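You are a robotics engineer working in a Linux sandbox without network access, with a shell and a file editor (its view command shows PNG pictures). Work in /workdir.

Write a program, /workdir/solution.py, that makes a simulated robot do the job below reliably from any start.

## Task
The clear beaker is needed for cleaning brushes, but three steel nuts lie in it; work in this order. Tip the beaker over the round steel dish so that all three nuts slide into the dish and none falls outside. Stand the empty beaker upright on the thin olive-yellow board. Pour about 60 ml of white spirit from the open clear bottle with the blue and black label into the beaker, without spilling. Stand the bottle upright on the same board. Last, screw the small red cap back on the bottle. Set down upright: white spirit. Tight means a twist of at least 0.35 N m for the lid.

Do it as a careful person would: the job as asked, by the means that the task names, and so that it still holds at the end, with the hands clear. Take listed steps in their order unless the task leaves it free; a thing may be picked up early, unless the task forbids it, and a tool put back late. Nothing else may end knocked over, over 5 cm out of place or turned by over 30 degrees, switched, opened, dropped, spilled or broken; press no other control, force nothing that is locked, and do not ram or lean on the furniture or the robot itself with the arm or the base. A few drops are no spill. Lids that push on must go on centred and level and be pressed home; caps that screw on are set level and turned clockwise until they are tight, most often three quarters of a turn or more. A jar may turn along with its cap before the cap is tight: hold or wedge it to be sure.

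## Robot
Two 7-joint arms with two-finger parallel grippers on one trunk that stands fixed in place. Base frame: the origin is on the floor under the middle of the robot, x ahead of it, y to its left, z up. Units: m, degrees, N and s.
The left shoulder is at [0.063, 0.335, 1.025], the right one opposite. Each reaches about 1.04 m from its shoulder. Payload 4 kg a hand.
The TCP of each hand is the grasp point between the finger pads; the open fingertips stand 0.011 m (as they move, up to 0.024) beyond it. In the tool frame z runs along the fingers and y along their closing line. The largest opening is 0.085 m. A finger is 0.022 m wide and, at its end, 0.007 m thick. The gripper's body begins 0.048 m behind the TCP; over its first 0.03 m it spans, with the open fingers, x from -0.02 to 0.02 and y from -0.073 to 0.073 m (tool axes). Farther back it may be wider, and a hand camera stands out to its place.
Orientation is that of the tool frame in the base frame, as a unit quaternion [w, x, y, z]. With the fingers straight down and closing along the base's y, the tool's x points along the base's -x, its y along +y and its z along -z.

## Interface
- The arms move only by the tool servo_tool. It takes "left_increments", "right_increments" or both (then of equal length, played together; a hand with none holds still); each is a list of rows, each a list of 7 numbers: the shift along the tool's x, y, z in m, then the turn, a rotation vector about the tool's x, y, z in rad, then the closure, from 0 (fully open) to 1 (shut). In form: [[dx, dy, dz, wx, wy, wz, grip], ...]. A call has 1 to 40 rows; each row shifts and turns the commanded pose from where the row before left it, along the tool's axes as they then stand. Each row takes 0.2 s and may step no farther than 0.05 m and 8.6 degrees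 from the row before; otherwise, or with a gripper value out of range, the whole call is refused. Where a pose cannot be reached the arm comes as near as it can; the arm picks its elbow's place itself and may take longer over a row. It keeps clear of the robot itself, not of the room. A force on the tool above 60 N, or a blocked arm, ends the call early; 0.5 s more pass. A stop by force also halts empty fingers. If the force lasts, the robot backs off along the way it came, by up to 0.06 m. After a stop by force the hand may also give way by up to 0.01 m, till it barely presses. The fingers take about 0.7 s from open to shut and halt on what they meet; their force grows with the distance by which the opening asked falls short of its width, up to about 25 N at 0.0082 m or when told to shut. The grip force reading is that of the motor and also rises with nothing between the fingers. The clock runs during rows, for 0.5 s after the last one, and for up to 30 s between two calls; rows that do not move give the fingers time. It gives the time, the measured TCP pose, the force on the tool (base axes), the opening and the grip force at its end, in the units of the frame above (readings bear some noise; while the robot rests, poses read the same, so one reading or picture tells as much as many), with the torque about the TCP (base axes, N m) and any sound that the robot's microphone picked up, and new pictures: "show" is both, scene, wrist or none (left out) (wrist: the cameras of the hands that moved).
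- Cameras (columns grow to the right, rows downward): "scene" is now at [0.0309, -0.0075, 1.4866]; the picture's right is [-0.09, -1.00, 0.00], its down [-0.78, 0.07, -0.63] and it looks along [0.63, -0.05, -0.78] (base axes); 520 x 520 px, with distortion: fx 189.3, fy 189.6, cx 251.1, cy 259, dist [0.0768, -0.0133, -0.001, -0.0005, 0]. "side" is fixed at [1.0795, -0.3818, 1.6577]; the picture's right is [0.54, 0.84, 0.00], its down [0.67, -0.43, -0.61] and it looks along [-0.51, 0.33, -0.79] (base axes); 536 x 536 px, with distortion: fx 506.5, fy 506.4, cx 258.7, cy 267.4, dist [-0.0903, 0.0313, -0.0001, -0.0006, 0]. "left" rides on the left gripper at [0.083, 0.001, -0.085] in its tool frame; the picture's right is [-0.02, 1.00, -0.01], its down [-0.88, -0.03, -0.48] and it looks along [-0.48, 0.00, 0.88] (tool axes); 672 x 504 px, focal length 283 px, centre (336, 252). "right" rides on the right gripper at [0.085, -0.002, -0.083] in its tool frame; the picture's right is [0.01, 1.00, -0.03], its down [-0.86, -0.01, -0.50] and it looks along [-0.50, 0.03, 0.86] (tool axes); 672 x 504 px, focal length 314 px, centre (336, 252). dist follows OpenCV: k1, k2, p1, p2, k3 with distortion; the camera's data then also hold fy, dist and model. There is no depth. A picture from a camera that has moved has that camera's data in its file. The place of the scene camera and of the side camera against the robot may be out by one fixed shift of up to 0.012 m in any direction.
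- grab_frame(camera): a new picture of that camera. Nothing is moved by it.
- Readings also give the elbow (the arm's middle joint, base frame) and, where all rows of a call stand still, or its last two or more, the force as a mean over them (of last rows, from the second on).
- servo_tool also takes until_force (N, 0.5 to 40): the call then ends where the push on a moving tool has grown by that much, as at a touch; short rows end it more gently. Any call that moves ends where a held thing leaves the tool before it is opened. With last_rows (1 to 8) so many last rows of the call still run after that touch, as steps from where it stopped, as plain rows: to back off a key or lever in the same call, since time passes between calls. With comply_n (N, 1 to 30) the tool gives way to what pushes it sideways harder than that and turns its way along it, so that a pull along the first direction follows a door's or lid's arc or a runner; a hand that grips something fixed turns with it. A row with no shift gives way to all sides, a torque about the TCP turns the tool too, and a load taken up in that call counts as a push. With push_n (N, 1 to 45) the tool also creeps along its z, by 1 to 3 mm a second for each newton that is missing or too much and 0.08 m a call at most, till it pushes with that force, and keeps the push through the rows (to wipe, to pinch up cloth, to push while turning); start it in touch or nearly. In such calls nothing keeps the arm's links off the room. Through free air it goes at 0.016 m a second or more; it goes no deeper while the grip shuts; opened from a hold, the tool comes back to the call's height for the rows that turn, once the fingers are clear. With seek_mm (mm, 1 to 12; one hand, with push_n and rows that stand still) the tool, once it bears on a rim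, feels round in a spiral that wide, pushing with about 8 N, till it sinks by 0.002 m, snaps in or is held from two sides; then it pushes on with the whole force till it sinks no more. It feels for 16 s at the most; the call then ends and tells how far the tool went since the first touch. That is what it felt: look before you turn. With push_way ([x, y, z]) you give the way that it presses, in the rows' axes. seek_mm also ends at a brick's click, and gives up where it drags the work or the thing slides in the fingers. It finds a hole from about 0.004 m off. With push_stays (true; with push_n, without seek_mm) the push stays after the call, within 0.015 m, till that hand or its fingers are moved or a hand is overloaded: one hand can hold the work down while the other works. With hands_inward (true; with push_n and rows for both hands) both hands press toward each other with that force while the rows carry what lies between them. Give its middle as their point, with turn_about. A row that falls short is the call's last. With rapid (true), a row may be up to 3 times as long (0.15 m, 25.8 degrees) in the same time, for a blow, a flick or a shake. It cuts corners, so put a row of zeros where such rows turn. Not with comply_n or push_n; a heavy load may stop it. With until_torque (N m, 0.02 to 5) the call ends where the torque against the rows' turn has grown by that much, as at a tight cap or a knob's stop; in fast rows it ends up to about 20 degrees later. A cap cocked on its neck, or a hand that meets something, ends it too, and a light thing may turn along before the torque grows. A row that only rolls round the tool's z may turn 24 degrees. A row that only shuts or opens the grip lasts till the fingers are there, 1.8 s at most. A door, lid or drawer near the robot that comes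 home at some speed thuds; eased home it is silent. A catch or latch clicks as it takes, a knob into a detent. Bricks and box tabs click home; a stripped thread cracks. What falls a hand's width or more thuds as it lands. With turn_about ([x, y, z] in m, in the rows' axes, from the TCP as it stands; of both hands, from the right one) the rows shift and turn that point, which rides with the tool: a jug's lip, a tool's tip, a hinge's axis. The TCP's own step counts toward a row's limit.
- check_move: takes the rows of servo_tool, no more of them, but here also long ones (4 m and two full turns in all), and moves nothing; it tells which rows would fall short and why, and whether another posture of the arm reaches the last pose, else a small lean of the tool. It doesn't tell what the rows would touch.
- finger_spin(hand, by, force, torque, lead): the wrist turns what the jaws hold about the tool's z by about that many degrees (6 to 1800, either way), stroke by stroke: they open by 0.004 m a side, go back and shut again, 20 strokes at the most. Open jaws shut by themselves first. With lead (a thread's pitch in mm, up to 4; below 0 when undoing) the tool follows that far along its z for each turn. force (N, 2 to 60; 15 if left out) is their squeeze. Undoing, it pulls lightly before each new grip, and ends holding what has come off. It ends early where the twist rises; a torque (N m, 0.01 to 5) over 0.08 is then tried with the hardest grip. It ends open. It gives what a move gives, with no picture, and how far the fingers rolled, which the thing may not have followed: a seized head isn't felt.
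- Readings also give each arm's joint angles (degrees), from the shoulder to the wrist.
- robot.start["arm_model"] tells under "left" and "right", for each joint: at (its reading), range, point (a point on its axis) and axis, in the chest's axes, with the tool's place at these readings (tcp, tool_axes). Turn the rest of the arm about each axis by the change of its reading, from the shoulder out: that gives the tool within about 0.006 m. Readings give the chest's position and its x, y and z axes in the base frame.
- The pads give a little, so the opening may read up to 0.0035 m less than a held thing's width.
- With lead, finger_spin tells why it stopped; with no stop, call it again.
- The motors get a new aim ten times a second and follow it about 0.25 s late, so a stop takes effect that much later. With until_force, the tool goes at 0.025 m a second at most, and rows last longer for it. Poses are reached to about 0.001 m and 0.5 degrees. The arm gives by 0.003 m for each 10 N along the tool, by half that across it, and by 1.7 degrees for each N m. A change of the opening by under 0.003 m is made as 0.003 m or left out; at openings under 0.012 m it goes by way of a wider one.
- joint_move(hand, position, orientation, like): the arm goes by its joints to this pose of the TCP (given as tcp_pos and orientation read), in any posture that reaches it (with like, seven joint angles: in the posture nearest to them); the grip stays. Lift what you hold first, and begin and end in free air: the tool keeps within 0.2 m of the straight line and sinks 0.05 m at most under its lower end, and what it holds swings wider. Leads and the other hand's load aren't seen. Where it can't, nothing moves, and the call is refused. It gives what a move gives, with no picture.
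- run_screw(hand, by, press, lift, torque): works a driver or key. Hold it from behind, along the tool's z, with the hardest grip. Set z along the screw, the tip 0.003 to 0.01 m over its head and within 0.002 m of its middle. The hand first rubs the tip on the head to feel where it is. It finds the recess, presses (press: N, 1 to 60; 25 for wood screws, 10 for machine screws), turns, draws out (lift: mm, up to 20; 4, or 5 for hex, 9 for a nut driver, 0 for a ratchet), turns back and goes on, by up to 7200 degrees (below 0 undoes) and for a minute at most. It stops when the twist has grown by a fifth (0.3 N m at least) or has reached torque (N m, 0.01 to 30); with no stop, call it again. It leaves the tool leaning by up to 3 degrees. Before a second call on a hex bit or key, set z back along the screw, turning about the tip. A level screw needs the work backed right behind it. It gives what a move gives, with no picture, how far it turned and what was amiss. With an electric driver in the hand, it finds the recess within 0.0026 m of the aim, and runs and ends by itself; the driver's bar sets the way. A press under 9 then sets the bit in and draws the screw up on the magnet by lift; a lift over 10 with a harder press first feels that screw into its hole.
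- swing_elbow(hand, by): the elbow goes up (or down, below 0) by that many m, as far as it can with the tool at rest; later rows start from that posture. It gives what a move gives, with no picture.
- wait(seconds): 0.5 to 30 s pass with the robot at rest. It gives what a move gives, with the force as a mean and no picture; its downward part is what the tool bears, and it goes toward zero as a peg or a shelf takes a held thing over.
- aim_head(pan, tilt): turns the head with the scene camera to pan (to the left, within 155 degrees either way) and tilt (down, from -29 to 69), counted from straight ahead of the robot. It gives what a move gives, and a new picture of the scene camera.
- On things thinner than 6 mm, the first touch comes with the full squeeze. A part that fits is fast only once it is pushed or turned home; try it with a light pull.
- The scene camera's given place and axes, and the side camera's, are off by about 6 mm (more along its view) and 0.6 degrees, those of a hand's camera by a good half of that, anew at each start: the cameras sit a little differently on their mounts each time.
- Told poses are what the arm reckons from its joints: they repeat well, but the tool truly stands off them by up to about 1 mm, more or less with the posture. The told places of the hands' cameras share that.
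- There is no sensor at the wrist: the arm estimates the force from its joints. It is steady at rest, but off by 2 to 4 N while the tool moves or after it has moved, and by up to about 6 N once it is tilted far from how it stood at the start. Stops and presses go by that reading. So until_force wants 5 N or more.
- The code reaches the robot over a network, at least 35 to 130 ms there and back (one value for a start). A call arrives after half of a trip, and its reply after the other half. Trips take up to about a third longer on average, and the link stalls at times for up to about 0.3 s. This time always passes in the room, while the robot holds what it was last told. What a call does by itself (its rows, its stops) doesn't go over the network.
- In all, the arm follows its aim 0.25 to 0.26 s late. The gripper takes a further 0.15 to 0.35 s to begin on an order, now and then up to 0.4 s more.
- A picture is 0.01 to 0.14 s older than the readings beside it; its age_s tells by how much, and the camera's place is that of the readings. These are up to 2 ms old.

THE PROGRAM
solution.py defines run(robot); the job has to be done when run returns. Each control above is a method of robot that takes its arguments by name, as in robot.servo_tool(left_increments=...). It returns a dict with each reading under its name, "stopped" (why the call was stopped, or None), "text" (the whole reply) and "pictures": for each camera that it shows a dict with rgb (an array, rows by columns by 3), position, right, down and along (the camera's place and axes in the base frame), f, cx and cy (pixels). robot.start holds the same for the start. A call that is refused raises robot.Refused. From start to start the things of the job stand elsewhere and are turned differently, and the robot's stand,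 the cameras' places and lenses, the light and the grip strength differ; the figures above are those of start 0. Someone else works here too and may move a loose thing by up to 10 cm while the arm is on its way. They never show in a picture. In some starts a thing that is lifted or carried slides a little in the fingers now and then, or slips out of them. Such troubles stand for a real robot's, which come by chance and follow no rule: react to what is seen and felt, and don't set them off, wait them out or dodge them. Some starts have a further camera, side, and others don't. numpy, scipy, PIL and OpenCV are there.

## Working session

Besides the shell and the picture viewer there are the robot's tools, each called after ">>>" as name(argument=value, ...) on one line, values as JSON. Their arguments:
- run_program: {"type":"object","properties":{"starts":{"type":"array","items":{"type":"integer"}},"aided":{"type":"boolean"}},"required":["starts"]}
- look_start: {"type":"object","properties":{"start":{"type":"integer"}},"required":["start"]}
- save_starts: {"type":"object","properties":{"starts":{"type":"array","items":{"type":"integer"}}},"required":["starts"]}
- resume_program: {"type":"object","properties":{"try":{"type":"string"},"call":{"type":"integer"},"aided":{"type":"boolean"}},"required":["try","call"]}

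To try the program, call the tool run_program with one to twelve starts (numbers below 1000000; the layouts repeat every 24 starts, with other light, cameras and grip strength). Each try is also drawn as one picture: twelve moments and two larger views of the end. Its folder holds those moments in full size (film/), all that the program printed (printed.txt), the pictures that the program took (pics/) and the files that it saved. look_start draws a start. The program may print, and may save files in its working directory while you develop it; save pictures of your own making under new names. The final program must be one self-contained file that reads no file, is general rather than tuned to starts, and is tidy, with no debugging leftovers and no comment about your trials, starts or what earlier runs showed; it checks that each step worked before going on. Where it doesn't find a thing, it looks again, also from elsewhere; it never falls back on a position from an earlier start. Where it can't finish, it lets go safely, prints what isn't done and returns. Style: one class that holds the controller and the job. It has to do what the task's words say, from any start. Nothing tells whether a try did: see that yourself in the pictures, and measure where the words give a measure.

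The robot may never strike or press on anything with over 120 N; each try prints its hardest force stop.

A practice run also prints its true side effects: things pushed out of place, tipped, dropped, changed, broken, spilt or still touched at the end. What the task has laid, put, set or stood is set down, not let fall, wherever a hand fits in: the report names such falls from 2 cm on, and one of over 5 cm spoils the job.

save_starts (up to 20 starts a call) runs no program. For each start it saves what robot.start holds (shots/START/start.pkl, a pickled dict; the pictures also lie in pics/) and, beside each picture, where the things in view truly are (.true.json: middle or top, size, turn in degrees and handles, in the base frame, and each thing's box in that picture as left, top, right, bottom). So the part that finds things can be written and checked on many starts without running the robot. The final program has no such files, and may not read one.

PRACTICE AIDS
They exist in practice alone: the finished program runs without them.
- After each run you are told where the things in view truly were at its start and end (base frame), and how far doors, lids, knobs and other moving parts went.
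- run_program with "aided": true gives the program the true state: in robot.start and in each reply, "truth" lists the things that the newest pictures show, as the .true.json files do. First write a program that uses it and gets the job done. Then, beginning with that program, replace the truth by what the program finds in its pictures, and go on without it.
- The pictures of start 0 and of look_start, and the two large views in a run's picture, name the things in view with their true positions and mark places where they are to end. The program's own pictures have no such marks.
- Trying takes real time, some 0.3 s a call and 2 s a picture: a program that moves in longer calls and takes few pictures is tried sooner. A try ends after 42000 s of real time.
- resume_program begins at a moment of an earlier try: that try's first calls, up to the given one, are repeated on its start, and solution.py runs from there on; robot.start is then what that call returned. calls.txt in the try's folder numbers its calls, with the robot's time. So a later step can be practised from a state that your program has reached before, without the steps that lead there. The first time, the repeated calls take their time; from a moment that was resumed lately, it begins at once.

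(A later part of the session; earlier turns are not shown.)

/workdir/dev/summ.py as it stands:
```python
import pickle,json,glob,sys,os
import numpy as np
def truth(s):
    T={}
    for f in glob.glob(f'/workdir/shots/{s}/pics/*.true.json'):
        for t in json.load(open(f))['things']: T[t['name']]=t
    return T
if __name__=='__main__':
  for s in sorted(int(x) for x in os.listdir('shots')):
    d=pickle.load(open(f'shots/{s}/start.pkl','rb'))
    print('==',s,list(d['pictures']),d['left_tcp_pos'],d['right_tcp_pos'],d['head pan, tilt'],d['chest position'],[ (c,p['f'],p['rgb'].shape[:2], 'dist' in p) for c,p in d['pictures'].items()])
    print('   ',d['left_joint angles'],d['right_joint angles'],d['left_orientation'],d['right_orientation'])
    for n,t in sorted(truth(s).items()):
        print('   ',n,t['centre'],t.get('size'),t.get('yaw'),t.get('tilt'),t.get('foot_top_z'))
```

```bash
cd /workdir && cat dev/summ2.py && python3 dev/summ2.py; cat dev/e1.py dev/e2.py; ls runs/009_start2 runs/009_start2/film | head -60; cat runs/010_start2/printed.txt | tail -30
```

```text
import pickle,json,glob,sys,os
import numpy as np
from summ import truth
for s in sorted(int(x) for x in os.listdir('shots')):
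    d=pickle.load(open(f'shots/{s}/start.pkl','rb'))
    T=truth(s)
    def c(n):
        return '%6.3f %6.3f'%tuple(T[n]['centre'][:2]) if n in T else ' '*13
    b=T['painted hardboard offcut']
    print('%2d'%s,'z',b['foot_top_z'][0],'bk',c('lab beaker'),'%4d'%T['lab beaker']['yaw'],'dish',c('steel parts dish'),'brd',c('painted hardboard offcut'),'%4d'%((b['yaw']+180)%180-90),b['size'][:2],'bot',c('white spirit bottle'),'lid',c('lid'),T.get('lid',{}).get('tilt'),'sw',c('extractor switch'), set(T)-{'lab beaker','steel parts dish','painted hardboard offcut','white spirit bottle','lid','extractor switch'})
S={}
for s in sorted(int(x) for x in os.listdir('shots')):
    for n,t in truth(s).items():
        if n!='painted hardboard offcut': S.setdefault(n,set()).add(str(t.get('size')))
print(S)
 0 z 0.76 bk  0.609 -0.076   63 dish  0.711  0.217 brd  0.632 -0.186  -13 [0.109, 0.247] bot  0.775 -0.398 lid  0.575 -0.393 0 sw  0.881  0.041 set()
 1 z 0.767 bk  0.733 -0.012  149 dish  0.603  0.489 brd  0.621 -0.056  -90 [0.115, 0.233] bot  0.841 -0.162 lid               None sw               {'steel nut'}
 2 z 0.753 bk  0.665  0.081   76 dish  0.633  0.302 brd  0.611 -0.109   23 [0.112, 0.237] bot  0.731 -0.397 lid               None sw               set()
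 3 z 0.758 bk  0.703  0.078  112 dish  0.707  0.486 brd  0.768 -0.144   74 [0.11, 0.244] bot  0.764 -0.357 lid  0.623 -0.322 0 sw               set()
 4 z 0.756 bk  0.658  0.092 -172 dish  0.817  0.530 brd  0.693 -0.092   76 [0.11, 0.244] bot  0.816 -0.323 lid               None sw               set()
 5 z 0.751 bk  0.820  0.118   94 dish  0.840  0.434 brd  0.659 -0.123   55 [0.11, 0.239] bot  0.799 -0.333 lid               None sw               set()
 6 z 0.754 bk  0.552 -0.029   -3 dish  0.704  0.332 brd  0.658 -0.256   25 [0.112, 0.24] bot  0.641 -0.438 lid               None sw  0.840  0.052 {'steel nut'}
 7 z 0.752 bk  0.798  0.102  162 dish  0.668  0.279 brd  0.718 -0.181  -12 [0.109, 0.249] bot  0.743 -0.347 lid               None sw               set()
 8 z 0.752 bk  0.775  0.147  175 dish  0.697  0.490 brd  0.650 -0.096   21 [0.112, 0.241] bot  0.747 -0.312 lid               None sw               set()
 9 z 0.754 bk  0.611  0.084  -43 dish  0.738  0.358 brd  0.740 -0.139  -46 [0.111, 0.245] bot  0.784 -0.374 lid               None sw               set()
10 z 0.769 bk  0.819  0.121   86 dish  0.677  0.452 brd  0.670  0.111  -76 [0.113, 0.235] bot  0.847 -0.236 lid  0.666 -0.259 0 sw               set()
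11 z 0.763 bk  0.714  0.087   21 dish  0.772  0.340 brd  0.726 -0.127  -26 [0.109, 0.248] bot  0.785 -0.368 lid               None sw               set()
12 z 0.751 bk  0.737  0.173   69 dish  0.723  0.557 brd  0.630 -0.061  -59 [0.109, 0.241] bot  0.792 -0.273 lid               None sw               set()
13 z 0.762 bk  0.608  0.073   47 dish  0.749  0.279 brd  0.626 -0.202   13 [0.112, 0.234] bot  0.694 -0.373 lid  0.578 -0.354 0 sw  0.881  0.077 {'steel nut'}
14 z 0.768 bk  0.626  0.095 -134 dish  0.602  0.371 brd  0.603 -0.105  -30 [0.116, 0.248] bot  0.764 -0.285 lid               None sw               set()
15 z 0.762 bk  0.705  0.111 -150 dish  0.860  0.419 brd  0.765 -0.162   74 [0.112, 0.241] bot  0.717 -0.386 lid               None sw               set()
16 z 0.765 bk  0.646  0.165  151 dish  0.745  0.402 brd  0.716 -0.007    0 [0.108, 0.245] bot  0.885 -0.142 lid               None sw               set()
17 z 0.763 bk  0.613  0.010 -105 dish  0.695  0.306 brd  0.775 -0.183   72 [0.115, 0.232] bot  0.798 -0.416 lid               None sw               {'steel nut'}
18 z 0.754 bk  0.599  0.159  118 dish  0.617  0.515 brd  0.663 -0.050   43 [0.11, 0.242] bot  0.825 -0.239 lid  0.654 -0.240 0 sw               set()
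19 z 0.752 bk  0.688 -0.054  -96 dish  0.752  0.307 brd  0.710 -0.242   32 [0.116, 0.249] bot  0.748 -0.459 lid               None sw  0.886  0.044 set()
20 z 0.751 bk  0.715  0.092 -109 dish  0.646  0.333 brd  0.680 -0.113   17 [0.108, 0.239] bot  0.745 -0.354 lid               None sw               set()
21 z 0.752 bk  0.650  0.097  -20 dish  0.783  0.334 brd  0.828 -0.133  -83 [0.11, 0.244] bot  0.821 -0.359 lid               None sw               set()
22 z 0.763 bk  0.626  0.195 -105 dish  0.597  0.477 brd  0.761  0.006   73 [0.112, 0.243] bot  0.869 -0.203 lid               None sw               set()
23 z 0.767 bk  0.676  0.093 -164 dish  0.678  0.349 brd  0.621 -0.090   36 [0.116, 0.241] bot  0.818 -0.298 lid  0.611 -0.256 0 sw               set()
24 z 0.76 bk  0.609 -0.076   63 dish  0.711  0.217 brd  0.632 -0.186  -13 [0.109, 0.247] bot  0.775 -0.398 lid               None sw  0.881  0.041 set()
25 z 0.767 bk  0.733 -0.012  149 dish  0.603  0.489 brd  0.621 -0.056  -90 [0.115, 0.233] bot  0.841 -0.162 lid  0.655 -0.219 0 sw               set()
48 z 0.76 bk  0.609 -0.076   63 dish  0.711  0.217 brd  0.632 -0.186  -13 [0.109, 0.247] bot  0.775 -0.398 lid               None sw  0.881  0.041 set()
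49 z 0.767 bk  0.733 -0.012  149 dish  0.603  0.489 brd  0.621 -0.056  -90 [0.115, 0.233] bot  0.841 -0.162 lid               None sw               {'steel nut'}
{'lab beaker': {'[0.075, 0.071, 0.095]'}, 'steel parts dish': {'[0.15, 0.146, 0.042]'}, 'white spirit bottle': {'[0.076, 0.076, 0.243]'}, 'extractor switch': {'None'}, 'lid': {'[0.035, 0.035, 0.022]'}, 'steel nut': {'[0.018, 0.016, 0.008]', '[0.018, 0.016, 0.009]', '[0.021, 0.018, 0.008]'}}
def run(robot):
    b=Bot(robot)
    print(os.getcwd(),[x for x in dir(robot) if not x.startswith('_')])
    print(robot.start['truth'])
    T=b.T
    r=b.jm('left',[.48,.25,1.10],aim(-10,50));print(r['text'])
    r=b.jm('right',[.48,-.25,1.10],aim(10,50));print(r['text'])
    r=b.snap('left');print(r['text'],list(r));b.snap('right');b.snap('scene')
    bk=np.array(T['lab beaker']['centre']);z0=T['lab beaker']['foot_top_z'][0]
    yaw=np.degrees(np.arctan2(bk[1]-.335,bk[0]-.06))
    R=aim(yaw,15);g=np.r_[bk[:2],z0+.05];f=unit(R[:,2]*[1,1,0])
    r=b.go('left',[(g-.10*f+[0,0,.12],aim(yaw,40))],tag='look',show='wrist');print(r['text'])
    b.go('left',[(g-.09*f+[0,0,.01],R)],tag='pre',show='wrist')
    b.go('left',[(g,R)],step=.015,tag='at',show='wrist')
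    b.jaw('left',1,show='wrist')
    b.go('left',[(g+[0,0,.1],R)],step=.015,tag='lift',show='wrist')
    d=np.array(T['steel parts dish']['centre'])
    p,R=b.pose('left')
    r=robot.check_move(left_increments=b.rows('left',[(p+[.6,0,0],R)],step=.1));print(r)
def hd(a): a=np.radians(a);return np.array([np.cos(a),np.sin(a),0])
def az(v): return np.degrees(np.arctan2(v[1],v[0]))
def tipped(lip,heading,pitch,psi,th,below,r):
    u=hd(psi);Q=rv(np.cross(UP,u)*np.radians(th));R=Q@aim(0,pitch)
    Z=rv(UP*np.radians(heading-az(R[:,2])))
    return np.array(lip)-Z@Q@(UP*below+u*r),Z@R
def run(robot):
    b=Bot(robot);T=b.T
    SL=np.array([.06,.335,0]);SR=np.array([.06,-.335,0])
    b.jm('left',[.48,.25,1.10],aim(-10,50));b.jm('right',[.48,-.25,1.10],aim(10,50))
    b.snap('left');b.snap('right')
    bk=np.array(T['lab beaker']['centre']);z0=T['lab beaker']['foot_top_z'][0]
    yaw=az(bk-SL)
    R=aim(yaw,15);g=np.r_[bk[:2],z0+.05];f=hd(yaw)
    b.go('left',[(g-.10*f+[0,0,.12],aim(yaw,40)),(g-.09*f+[0,0,.01],R)],tag='pre')
    b.go('left',[(g,R)],step=.015,tag='at')
    b.jaw('left',1)
    b.go('left',[(g+[0,0,.07],R)],step=.015,tag='lift')
    d=np.array(T['steel parts dish']['centre']);d[2]=z0
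    h=az(d-SL);way=[]
    for th,z in [(0,.16),(30,.14),(60,.10),(75,.08),(90,.065)]:
        way.append(tipped(d+[0,0,z]-.015*hd(h+70),h,15,45,th,.045,.035))
    b.go('left',way,tag='tip90',show='both')
    for th,z in [(100,.05),(110,.04),(120,.036),(130,.033)]:
        b.go('left',[tipped(d+[0,0,z]-.015*hd(h+70),h,15,45,th,.045,.035)],turn=2,tag='tip%d'%th,show='wrist')
        print([t['centre'] for t in b.now['truth'] if 'nut' in t['name']],T['lab beaker'])
    b.go('left',way[::-1],tag='back',show='both')
    bd=T['painted hardboard offcut'];c=np.array(bd['centre']);c[2]=z0+.004;a=hd(bd['yaw']+90)
    if a@(c-SR)<0:a=-a
    pb=c+.06*a;pt=c-.06*a
    yaw=az(pb-SL);R=aim(yaw,15);f=hd(yaw)
    b.go('left',[(pb+[0,0,.12],R),(pb+[0,0,.058],R)],tag='over')
    b.go('left',[(pb+[0,0,.044],R)],step=.002,tag='down',until_force=6)
    b.jaw('left',0)
    p,_=b.pose('left')
    b.go('left',[(p-.09*f+[0,0,.005],R)],step=.015,tag='away',show='wrist')
    bt=np.array(T['white spirit bottle']['centre']);yaw=az(bt-SR);f=hd(yaw);R=aim(yaw,10);g=np.r_[bt[:2],z0+.10]
    b.go('right',[(g-.16*f+[0,0,.12],aim(yaw,10))],tag='blook',show='wrist')
    b.go('right',[(g-.10*f,R)],tag='bpre',show='wrist')
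    b.go('right',[(g,R)],step=.015,tag='bat',show='wrist')
    b.jaw('right',1,show='wrist')
    b.go('right',[(g+[0,0,.03],R)],step=.01,tag='blift',show='wrist')
    b.snap('left','ref')
    h=az(pb-.14*hd(100)-SR)
    way=[tipped(pb+[0,0,z]-s*hd(h+90),h,10,70,th,.143,.012) for th,z,s in [(0,.275,.12),(30,.25,.05),(50,.195,.02),(60,.165,.012)]]
    b.go('right',way,step=.02,turn=4,tag='p60',show='both');b.snap('left','p60')
    print(T['white spirit bottle'],T['lab beaker'])
runs/009_start2:
calls.txt
film
film.png
p000_start.pkl
p001__right.pkl
p002_bpre.pkl
p003_away.pkl
p004_cpre.pkl
p005_lpre.pkl
p006_cat.pkl
p007_jaw.pkl
p008_over.pkl
pics
printed.txt
solution.py

runs/009_start2/film:
00_0s.png
01_7s.png
02_15s.png
03_15s.png
04_21s.png
05_29s.png
06_35s.png
07_45s.png
08_51s.png
09_51s.png
10_56s.png
11_56s.png
STOPPED  stopped in row 16 (right hand): the force on the tool changed by as much as was asked; the commanded pose now lies on the row's line, as far along as the tool got
on [0.5578, -0.1327, 1.0106] [-1.0, -0.4, 3.6] Tz 0.01 L -0.29 0.0344  [([0.558, -0.132, 0.995], -82.0, 0)] -159.0
turn0 [0.5579, -0.1323, 1.0102] [-0.9, -0.9, 3.1] Tz 0.06 L -0.32 0.0344  [([0.558, -0.132, 0.995], -122.0, 0)] -159.0
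turn0 [0.5574, -0.1319, 1.0097] [0.1, 0.4, 0.0] Tz 0.12 L -0.16 0.0344  [([0.558, -0.132, 0.994], -162.0, 0)] -159.0
open [0.5573, -0.1322, 1.0109] [-2.3, -0.6, 2.6] Tz 0.02 L -0.15 0.0473  [([0.558, -0.132, 0.994], -162.0, 0)] -159.0
shut [0.5578, -0.1323, 1.0107] [-1.5, -0.5, 1.0] Tz 0.03 L -0.19 0.0344  [([0.558, -0.132, 0.994], -162.0, 0)] -159.0
turn1 [0.5581, -0.1323, 1.0103] [-0.8, -0.8, 3.4] Tz 0.04 L -0.18 0.0344  [([0.558, -0.132, 0.994], 158.0, 0)] -159.0
turn1 [0.5581, -0.1323, 1.0099] [-1.6, -1.1, 2.1] Tz 0.04 L -0.22 0.0344  [([0.558, -0.132, 0.993], 119.0, 0)] -159.0
open [0.5581, -0.1323, 1.0108] [-0.4, 1.8, 2.8] Tz 0.03 L -0.23 0.0473  [([0.558, -0.132, 0.993], 118.0, 0)] -159.0
shut [0.5578, -0.1318, 1.0107] [-0.8, -0.1, 1.5] Tz 0.07 L -0.18 0.0344  [([0.558, -0.132, 0.993], 118.0, 0)] -159.0
turn2 [0.5581, -0.1321, 1.0103] [-1.2, -0.5, 2.2] Tz 0.03 L -0.2 0.0344  [([0.558, -0.132, 0.993], 78.0, 0)] -160.0
turn2 [0.5579, -0.132, 1.0099] [-1.2, -0.6, 3.6] Tz 0.07 L -0.23 0.0344  [([0.557, -0.132, 0.993], 38.0, 0)] -160.0
open [0.558, -0.1321, 1.0099] [-1.5, -0.5, 3.5] Tz 0.06 L -0.19 0.0473  [([0.558, -0.132, 0.993], 38.0, 0)] -160.0
shut [0.558, -0.1317, 1.0106] [-0.5, 0.1, 3.1] Tz 0.0 L -0.13 0.0339  [([0.558, -0.132, 0.993], 38.0, 0)] -160.0
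turn3 [0.5579, -0.1316, 1.0103] [-3.2, 1.2, 2.0] Tz 0.56 L -0.71 0.0339  [([0.557, -0.132, 0.992], -1.0, 0)] -172.0
turn3 [0.5577, -0.1321, 1.0104] [-1.3, 0.3, 3.5] Tz 0.49 L -0.59 0.0339  [([0.557, -0.132, 0.992], -41.0, 0)] 152.0
open [0.5577, -0.1322, 1.0104] [-0.8, -1.0, 2.7] Tz 0.02 L -0.41 0.0468  [([0.556, -0.131, 0.992], -41.0, 0)] 153.0
shut [0.5577, -0.132, 1.0106] [-0.5, 0.2, 3.4] Tz 0.1 L -0.27 0.0339  [([0.557, -0.132, 0.992], -41.0, 1)] 153.0
turn4 [0.5568, -0.1319, 1.0107] [-5.6, 0.3, 3.1] Tz 0.34 L -0.41 0.0339  [([0.557, -0.132, 0.992], -80.0, 0)] 114.0
turn4 [0.5568, -0.1319, 1.0108] [-4.5, -0.5, 1.3] Tz 0.49 L -0.72 0.0339  [([0.557, -0.132, 0.993], -118.0, 1)] 75.0
open [0.5577, -0.1319, 1.0101] [-2.7, -2.0, 2.2] Tz -0.05 L -0.16 0.0468  [([0.556, -0.131, 0.992], -117.0, 1)] 76.0
shut [0.5576, -0.132, 1.0103] [-0.5, -0.5, 4.5] Tz 0.12 L -0.26 0.0344  [([0.557, -0.132, 0.993], -117.0, 1)] 76.0
turn5 [0.5573, -0.132, 1.0104] [-3.8, -2.3, 2.9] Tz 0.59 L -0.99 0.0344  [([0.557, -0.132, 0.993], -155.0, 1)] 38.0
turn5 [0.5571, -0.1321, 1.0109] [-2.7, -1.2, 1.3] Tz 0.48 L -0.59 0.0344  [([0.557, -0.132, 0.993], 166.0, 2)] -1.0
open [0.5576, -0.1318, 1.011] [-1.8, -1.5, 1.1] Tz 0.01 L -0.2 0.0473  [([0.555, -0.131, 0.993], 166.0, 2)] -1.0
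shut [0.5573, -0.1322, 1.0105] [-1.2, -0.1, 3.1] Tz -0.03 L -0.1 0.0339  [([0.556, -0.133, 0.993], 166.0, 2)] -1.0
STOPPED  stopped in row 4 (right hand): the torque grew by the amount asked; the commanded pose is now the measured one
turn6 [0.5576, -0.1322, 1.0105] [-2.5, -3.4, 3.2] Tz -0.09 L -0.3 0.0339  [([0.557, -0.133, 0.993], 147.0, 2)] -19.0
rest [0.5577, -0.1318, 1.0105] [-1.8, -3.6, 3.2] Tz -0.04 L -0.35 0.0339  [([0.557, -0.132, 0.993], 147.0, 2)] -19.0
open [0.5577, -0.1318, 1.0105] [-2.2, -3.0, 2.7] Tz 0.01 L -0.34 0.0473  [([0.556, -0.131, 0.993], 147.0, 2)] -20.0
```

View /workdir/start0/pics/000_side.png

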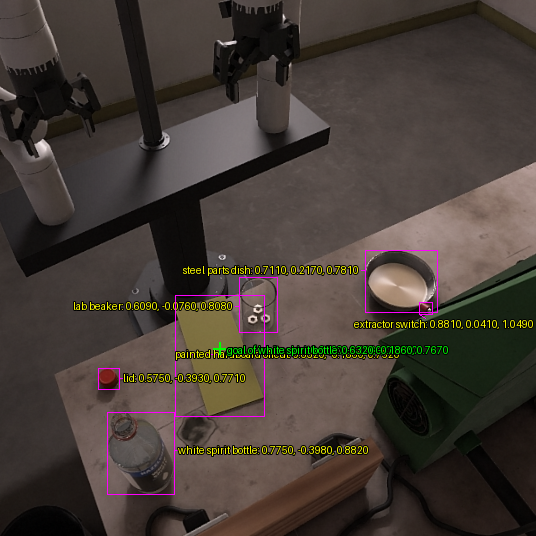

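```bash
cd /workdir && df -h . | tail -1; ls -la runs/009_start2/pics | head -12; cat runs/009_start2/pics/*.json | head -30; cat runs/009_start2/calls.txt | cut -c1-150 | head; cut -c1-170 runs/011_start17/printed.txt | tail -28; python3 - <<E
import pickle
d=pickle.load(open('runs/009_start2/p001__right.pkl','rb'))
print(list(d)); print({k:v for k,v in d['pictures']['right'].items() if k!='rgb'}); print(d['truth'][:2])
E
```

```text
/dev/vda        252G  1.8G   80G   3% /
total 5204
drwxr-xr-x 2 agent agent   4096 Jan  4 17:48 .
drwxr-xr-x 4 agent agent   4096 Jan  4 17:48 ..
-rw-r--r-- 1 agent agent    195 Jan  1  1970 000_left.json
-rw-r--r-- 1 agent agent 526928 Jan  1  1970 000_left.png
-rw-r--r-- 1 agent agent    200 Jan  1  1970 000_right.json
-rw-r--r-- 1 agent agent 381962 Jan  1  1970 000_right.png
-rw-r--r-- 1 agent agent    275 Jan  1  1970 000_scene.json
-rw-r--r-- 1 agent agent 384583 Jan  1  1970 000_scene.png
-rw-r--r-- 1 agent agent    276 Jan  1  1970 000_side.json
-rw-r--r-- 1 agent agent 376661 Jan  1  1970 000_side.png
-rw-r--r-- 1 agent agent    201 Jan  1  1970 005_right.json
{"position": [0.285, 0.0865, 1.2651], "right": [0.0297, 0.9992, 0.0298], "down": [0.9207, -0.0389, 0.3882], "along": [0.389, 0.0159, -0.921], "f": 308.9, "cx": 336.0, "cy": 252.0, "age_s": 0.073}{"position": [0.3142, -0.2446, 1.2469], "right": [-0.0054, 0.9975, -0.0694], "down": [0.8781, 0.0381, 0.477], "along": [0.4785, -0.0585, -0.8762], "f": 298.7, "cx": 336.0, "cy": 252.0, "age_s": 0.078}{"position": [0.0324, -0.0022, 1.4883], "right": [-0.0246, -0.9997, 0.0], "down": [-0.766, 0.0189, -0.6426], "along": [0.6424, -0.0158, -0.7662], "f": 213.2, "cx": 255.6, "cy": 260.4, "fy": 213.7, "dist": [0.0823, -0.0255, -0.0003, 0.0, 0], "model": "radial", "age_s": 0.087}{"position":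 [0.073, 1.0444, 1.4337], "right": [-0.9146, -0.4043, 0.0], "down": [-0.1711, 0.3871, -0.906], "along": [0.3663, -0.8286, -0.4233], "f": 687.5, "cx": 253.1, "cy": 276.2, "fy": 687.8, "dist": [-0.0303, 0.0126, 0.0015, -0.0011, 0], "model": "radial", "age_s": 0.072}{"position": [0.4871, -0.2494, 1.2079], "right": [0.2226, -0.9737, -0.05], "down": [-0.9571, -0.2084, -0.2014], "along": [0.1857, 0.0927, -0.9782], "f": 298.7, "cx": 336.0, "cy": 252.0, "age_s": 0.099}{"position": [0.5947, -0.3863, 0.9445], "right": [-0.0253, -0.9996, -0.0177], "down": [-0.6878, 0.0303, -0.7253], "along": [0.7255, -0.0063, -0.6882], "f": 298.7, "cx": 336.0, "cy": 252.0, "age_s": 0.071}{"position": [0.4952, -0.2131, 1.0843], "right": [0.8201, -0.5711, -0.0365], "down": [-0.5248, -0.7252, -0.4457], "along": [0.2281, 0.3847, -0.8945], "f": 298.7, "cx": 336.0, "cy": 252.0, "age_s": 0.085}{"position": [0.6489, -0.3332, 0.9167], "right": [0.0095, -0.9974, -0.0712], "down": [-0.8793, -0.0423, 0.4745], "along": [-0.4763, 0.0581, -0.8773], "f": 298.7, "cx": 336.0, "cy": 252.0, "age_s": 0.093}{"position": [0.4297, -0.0659, 0.9389], "right": [-0.504, -0.8635, -0.0185], "down": [-0.4838, 0.3, -0.8222], "along": [0.7156, -0.4053, -0.5689], "f": 308.9, "cx": 336.0, "cy": 252.0, "age_s": 0.076}{"position": [0.6474, -0.3335, 0.857], "right": [0.0095, -0.9975, -0.0705], "down": [-0.8791, -0.0419, 0.4748], "along": [-0.4766, 0.0575, -0.8773], "f": 298.7, "cx": 336.0, "cy": 252.0, "age_s": 0.089}{"position": [0.647, -0.3336, 0.8571], "right": [0.0092, -0.9975, -0.0707], "down": [-0.8794, -0.0417, 0.4743], "along": [-0.4761, 0.0578, -0.8776], "f": 298.7, "cx": 336.0, "cy": 252.0, "age_s": 0.088}{"position": [0.5923, -0.0656, 1.1445], "right": [0.8868, -0.4571, -0.0675], "down": [-0.374, -0.796, 0.4759], "along": [-0.2712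, -0.3968, -0.8769], "f": 298.7, "cx": 336.0, "cy": 252.0, "age_s": 0.089}{"position": [0.0323, -0.0022, 1.4883], "right": [-0.025, -0.9997, 0.0], "down": [-0.7659, 0.0191, -0.6427], "along": [0.6425, -0.016, -0.7662], "f": 213.2, "cx": 255.6, "cy": 260.4, "fy": 213.7, "dist": [0.0823, -0.0255, -0.0003, 0.0, 0], "model": "radial", "age_s": 0.098}1 6.8 s joint_move
2 15.2 s joint_move
3 15.2 s grab_frame
4 18.8 s servo_tool
5 20.6 s servo_tool
6 22.7 s servo_tool
7 28.6 s servo_tool
8 30.3 s servo_tool
9 31.6 s servo_tool
10 35.0 s servo_tool
turn0 [0.7588, -0.2389, 1.0211] [1.8, 3.3, -0.9] Tz 0.09 L 0.02 0.034  [([0.76, -0.239, 1.006], -37.0, 0)] 73.0
turn0 [0.7587, -0.2378, 1.021] [2.2, 4.0, 1.5] Tz -0.01 L 0.16 0.034  [([0.76, -0.238, 1.005], -77.0, 0)] 73.0
open [0.759, -0.2386, 1.0217] [2.2, 2.4, 2.0] Tz -0.11 L 0.02 0.0474  [([0.76, -0.237, 1.005], -77.0, 0)] 73.0
shut [0.759, -0.2389, 1.0211] [3.5, 2.2, 0.0] Tz 0.15 L 0.0 0.034  [([0.76, -0.237, 1.005], -77.0, 0)] 73.0
turn1 [0.7594, -0.2391, 1.021] [1.8, 2.1, 0.6] Tz 0.1 L -0.1 0.034  [([0.761, -0.239, 1.005], -117.0, 0)] 73.0
turn1 [0.7588, -0.2382, 1.0206] [3.1, 1.7, 0.8] Tz -0.05 L -0.03 0.034  [([0.76, -0.239, 1.004], -157.0, 0)] 73.0
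open [0.7589, -0.2384, 1.0215] [3.6, 0.7, 0.7] Tz -0.02 L -0.06 0.0474  [([0.76, -0.238, 1.004], -157.0, 0)] 73.0
shut [0.7591, -0.2387, 1.0213] [1.8, 0.6, 0.4] Tz 0.22 L 0.0 0.034  [([0.76, -0.237, 1.004], -157.0, 0)] 74.0
turn2 [0.759, -0.2391, 1.0211] [3.0, 3.3, 1.4] Tz 0.02 L 0.0 0.034  [([0.76, -0.238, 1.004], 163.0, 0)] 74.0
turn2 [0.7588, -0.2379, 1.0209] [1.1, 1.3, 2.3] Tz 0.05 L -0.05 0.034  [([0.76, -0.238, 1.003], 123.0, 0)] 74.0
open [0.7589, -0.2387, 1.0222] [1.1, 1.2, 2.5] Tz 0.03 L 0.02 0.0474  [([0.76, -0.237, 1.003], 123.0, 0)] 74.0
shut [0.7591, -0.2391, 1.0212] [3.9, 0.7, 0.1] Tz 0.28 L 0.04 0.034  [([0.76, -0.237, 1.003], 123.0, 0)] 74.0
turn3 [0.7593, -0.2385, 1.0212] [2.3, 1.9, 0.7] Tz 0.74 L -0.56 0.034  [([0.761, -0.238, 1.003], 86.0, 1)] 67.0
turn3 [0.7594, -0.2374, 1.022] [1.7, 0.5, 2.3] Tz 0.52 L -0.37 0.034  [([0.76, -0.238, 1.003], 48.0, 1)] 29.0
open [0.759, -0.2387, 1.0219] [2.6, 1.6, 1.8] Tz -0.14 L 0.04 0.0474  [([0.76, -0.237, 1.003], 49.0, 1)] 29.0
shut [0.7587, -0.2387, 1.0215] [3.6, -0.2, 0.6] Tz 0.47 L 0.03 0.0344  [([0.76, -0.237, 1.003], 49.0, 1)] 29.0
turn4 [0.7587, -0.2386, 1.0216] [2.4, 3.5, 0.5] Tz 0.24 L -0.33 0.034  [([0.759, -0.238, 1.003], 15.0, 1)] -4.0
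turn4 [0.7595, -0.2379, 1.0216] [2.3, 3.3, 2.7] Tz 0.43 L -0.72 0.0344  [([0.76, -0.238, 1.003], -23.0, 1)] -42.0
open [0.7592, -0.2386, 1.0215] [2.1, 3.7, 4.6] Tz -0.23 L 0.0 0.0474  [([0.76, -0.237, 1.003], -21.0, 0)] -41.0
shut [0.7587, -0.2383, 1.0212] [2.2, 1.1, 0.8] Tz 0.35 L -0.01 0.0344  [([0.76, -0.237, 1.003], -21.0, 0)] -41.0
turn5 [0.759, -0.2382, 1.0211] [1.8, 0.8, -0.6] Tz 0.85 L -0.78 0.0344  [([0.759, -0.238, 1.003], -54.0, 0)] -74.0
turn5 [0.7591, -0.2377, 1.0219] [3.9, 2.7, 3.4] Tz 0.46 L -0.4 0.034  [([0.761, -0.239, 1.003], -81.0, 1)] -101.0
open [0.7588, -0.239, 1.0212] [4.7, 3.0, 2.3] Tz -0.4 L 0.02 0.0474  [([0.761, -0.238, 1.003], -80.0, 1)] -100.0
shut [0.7591, -0.2388, 1.0211] [0.7, 0.0, -0.5] Tz 0.23 L -0.12 0.0344  [([0.76, -0.237, 1.003], -80.0, 1)] -100.0
STOPPED  stopped in row 3 (right hand): the torque grew by the amount asked; the commanded pose is now the measured one
turn6 [0.7588, -0.2393, 1.0215] [1.4, 0.5, -0.1] Tz -0.03 L 0.08 0.0344  [([0.76, -0.238, 1.003], -84.0, 1)] -104.0
rest [0.7592, -0.2388, 1.0215] [2.3, 0.9, -0.3] Tz 0.08 L 0.05 0.0344  [([0.76, -0.238, 1.003], -84.0, 1)] -105.0
open [0.7593, -0.2389, 1.0217] [2.6, 0.2, -0.1] Tz 0.32 L -0.24 0.0474  [([0.76, -0.237, 1.003], -85.0, 1)] -105.0
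['stopped', 'text', 'taken', 'truth', 'pictures']
{'position': array([ 0.4871, -0.2494,  1.2079]), 'right': array([ 0.2226, -0.9737, -0.05  ]), 'down': array([-0.9571, -0.2084, -0.2014]), 'along': array([ 0.1857,  0.0927, -0.9782]), 'f': 298.7, 'cx': 336.0, 'cy': 252.0, 'age_s': 0.099}
[{'name': 'lab beaker', 'centre': [0.665, 0.081, 0.8], 'size': [0.075, 0.071, 0.095], 'yaw': 76.0, 'tilt': 0, 'foot_top_z': [0.753, 0.848]}, {'name': 'steel parts dish', 'centre': [0.633, 0.302, 0.774], 'size': [0.15, 0.146, 0.042], 'yaw': 74.0, 'tilt': 0, 'foot_top_z': [0.753, 0.795]}]
```

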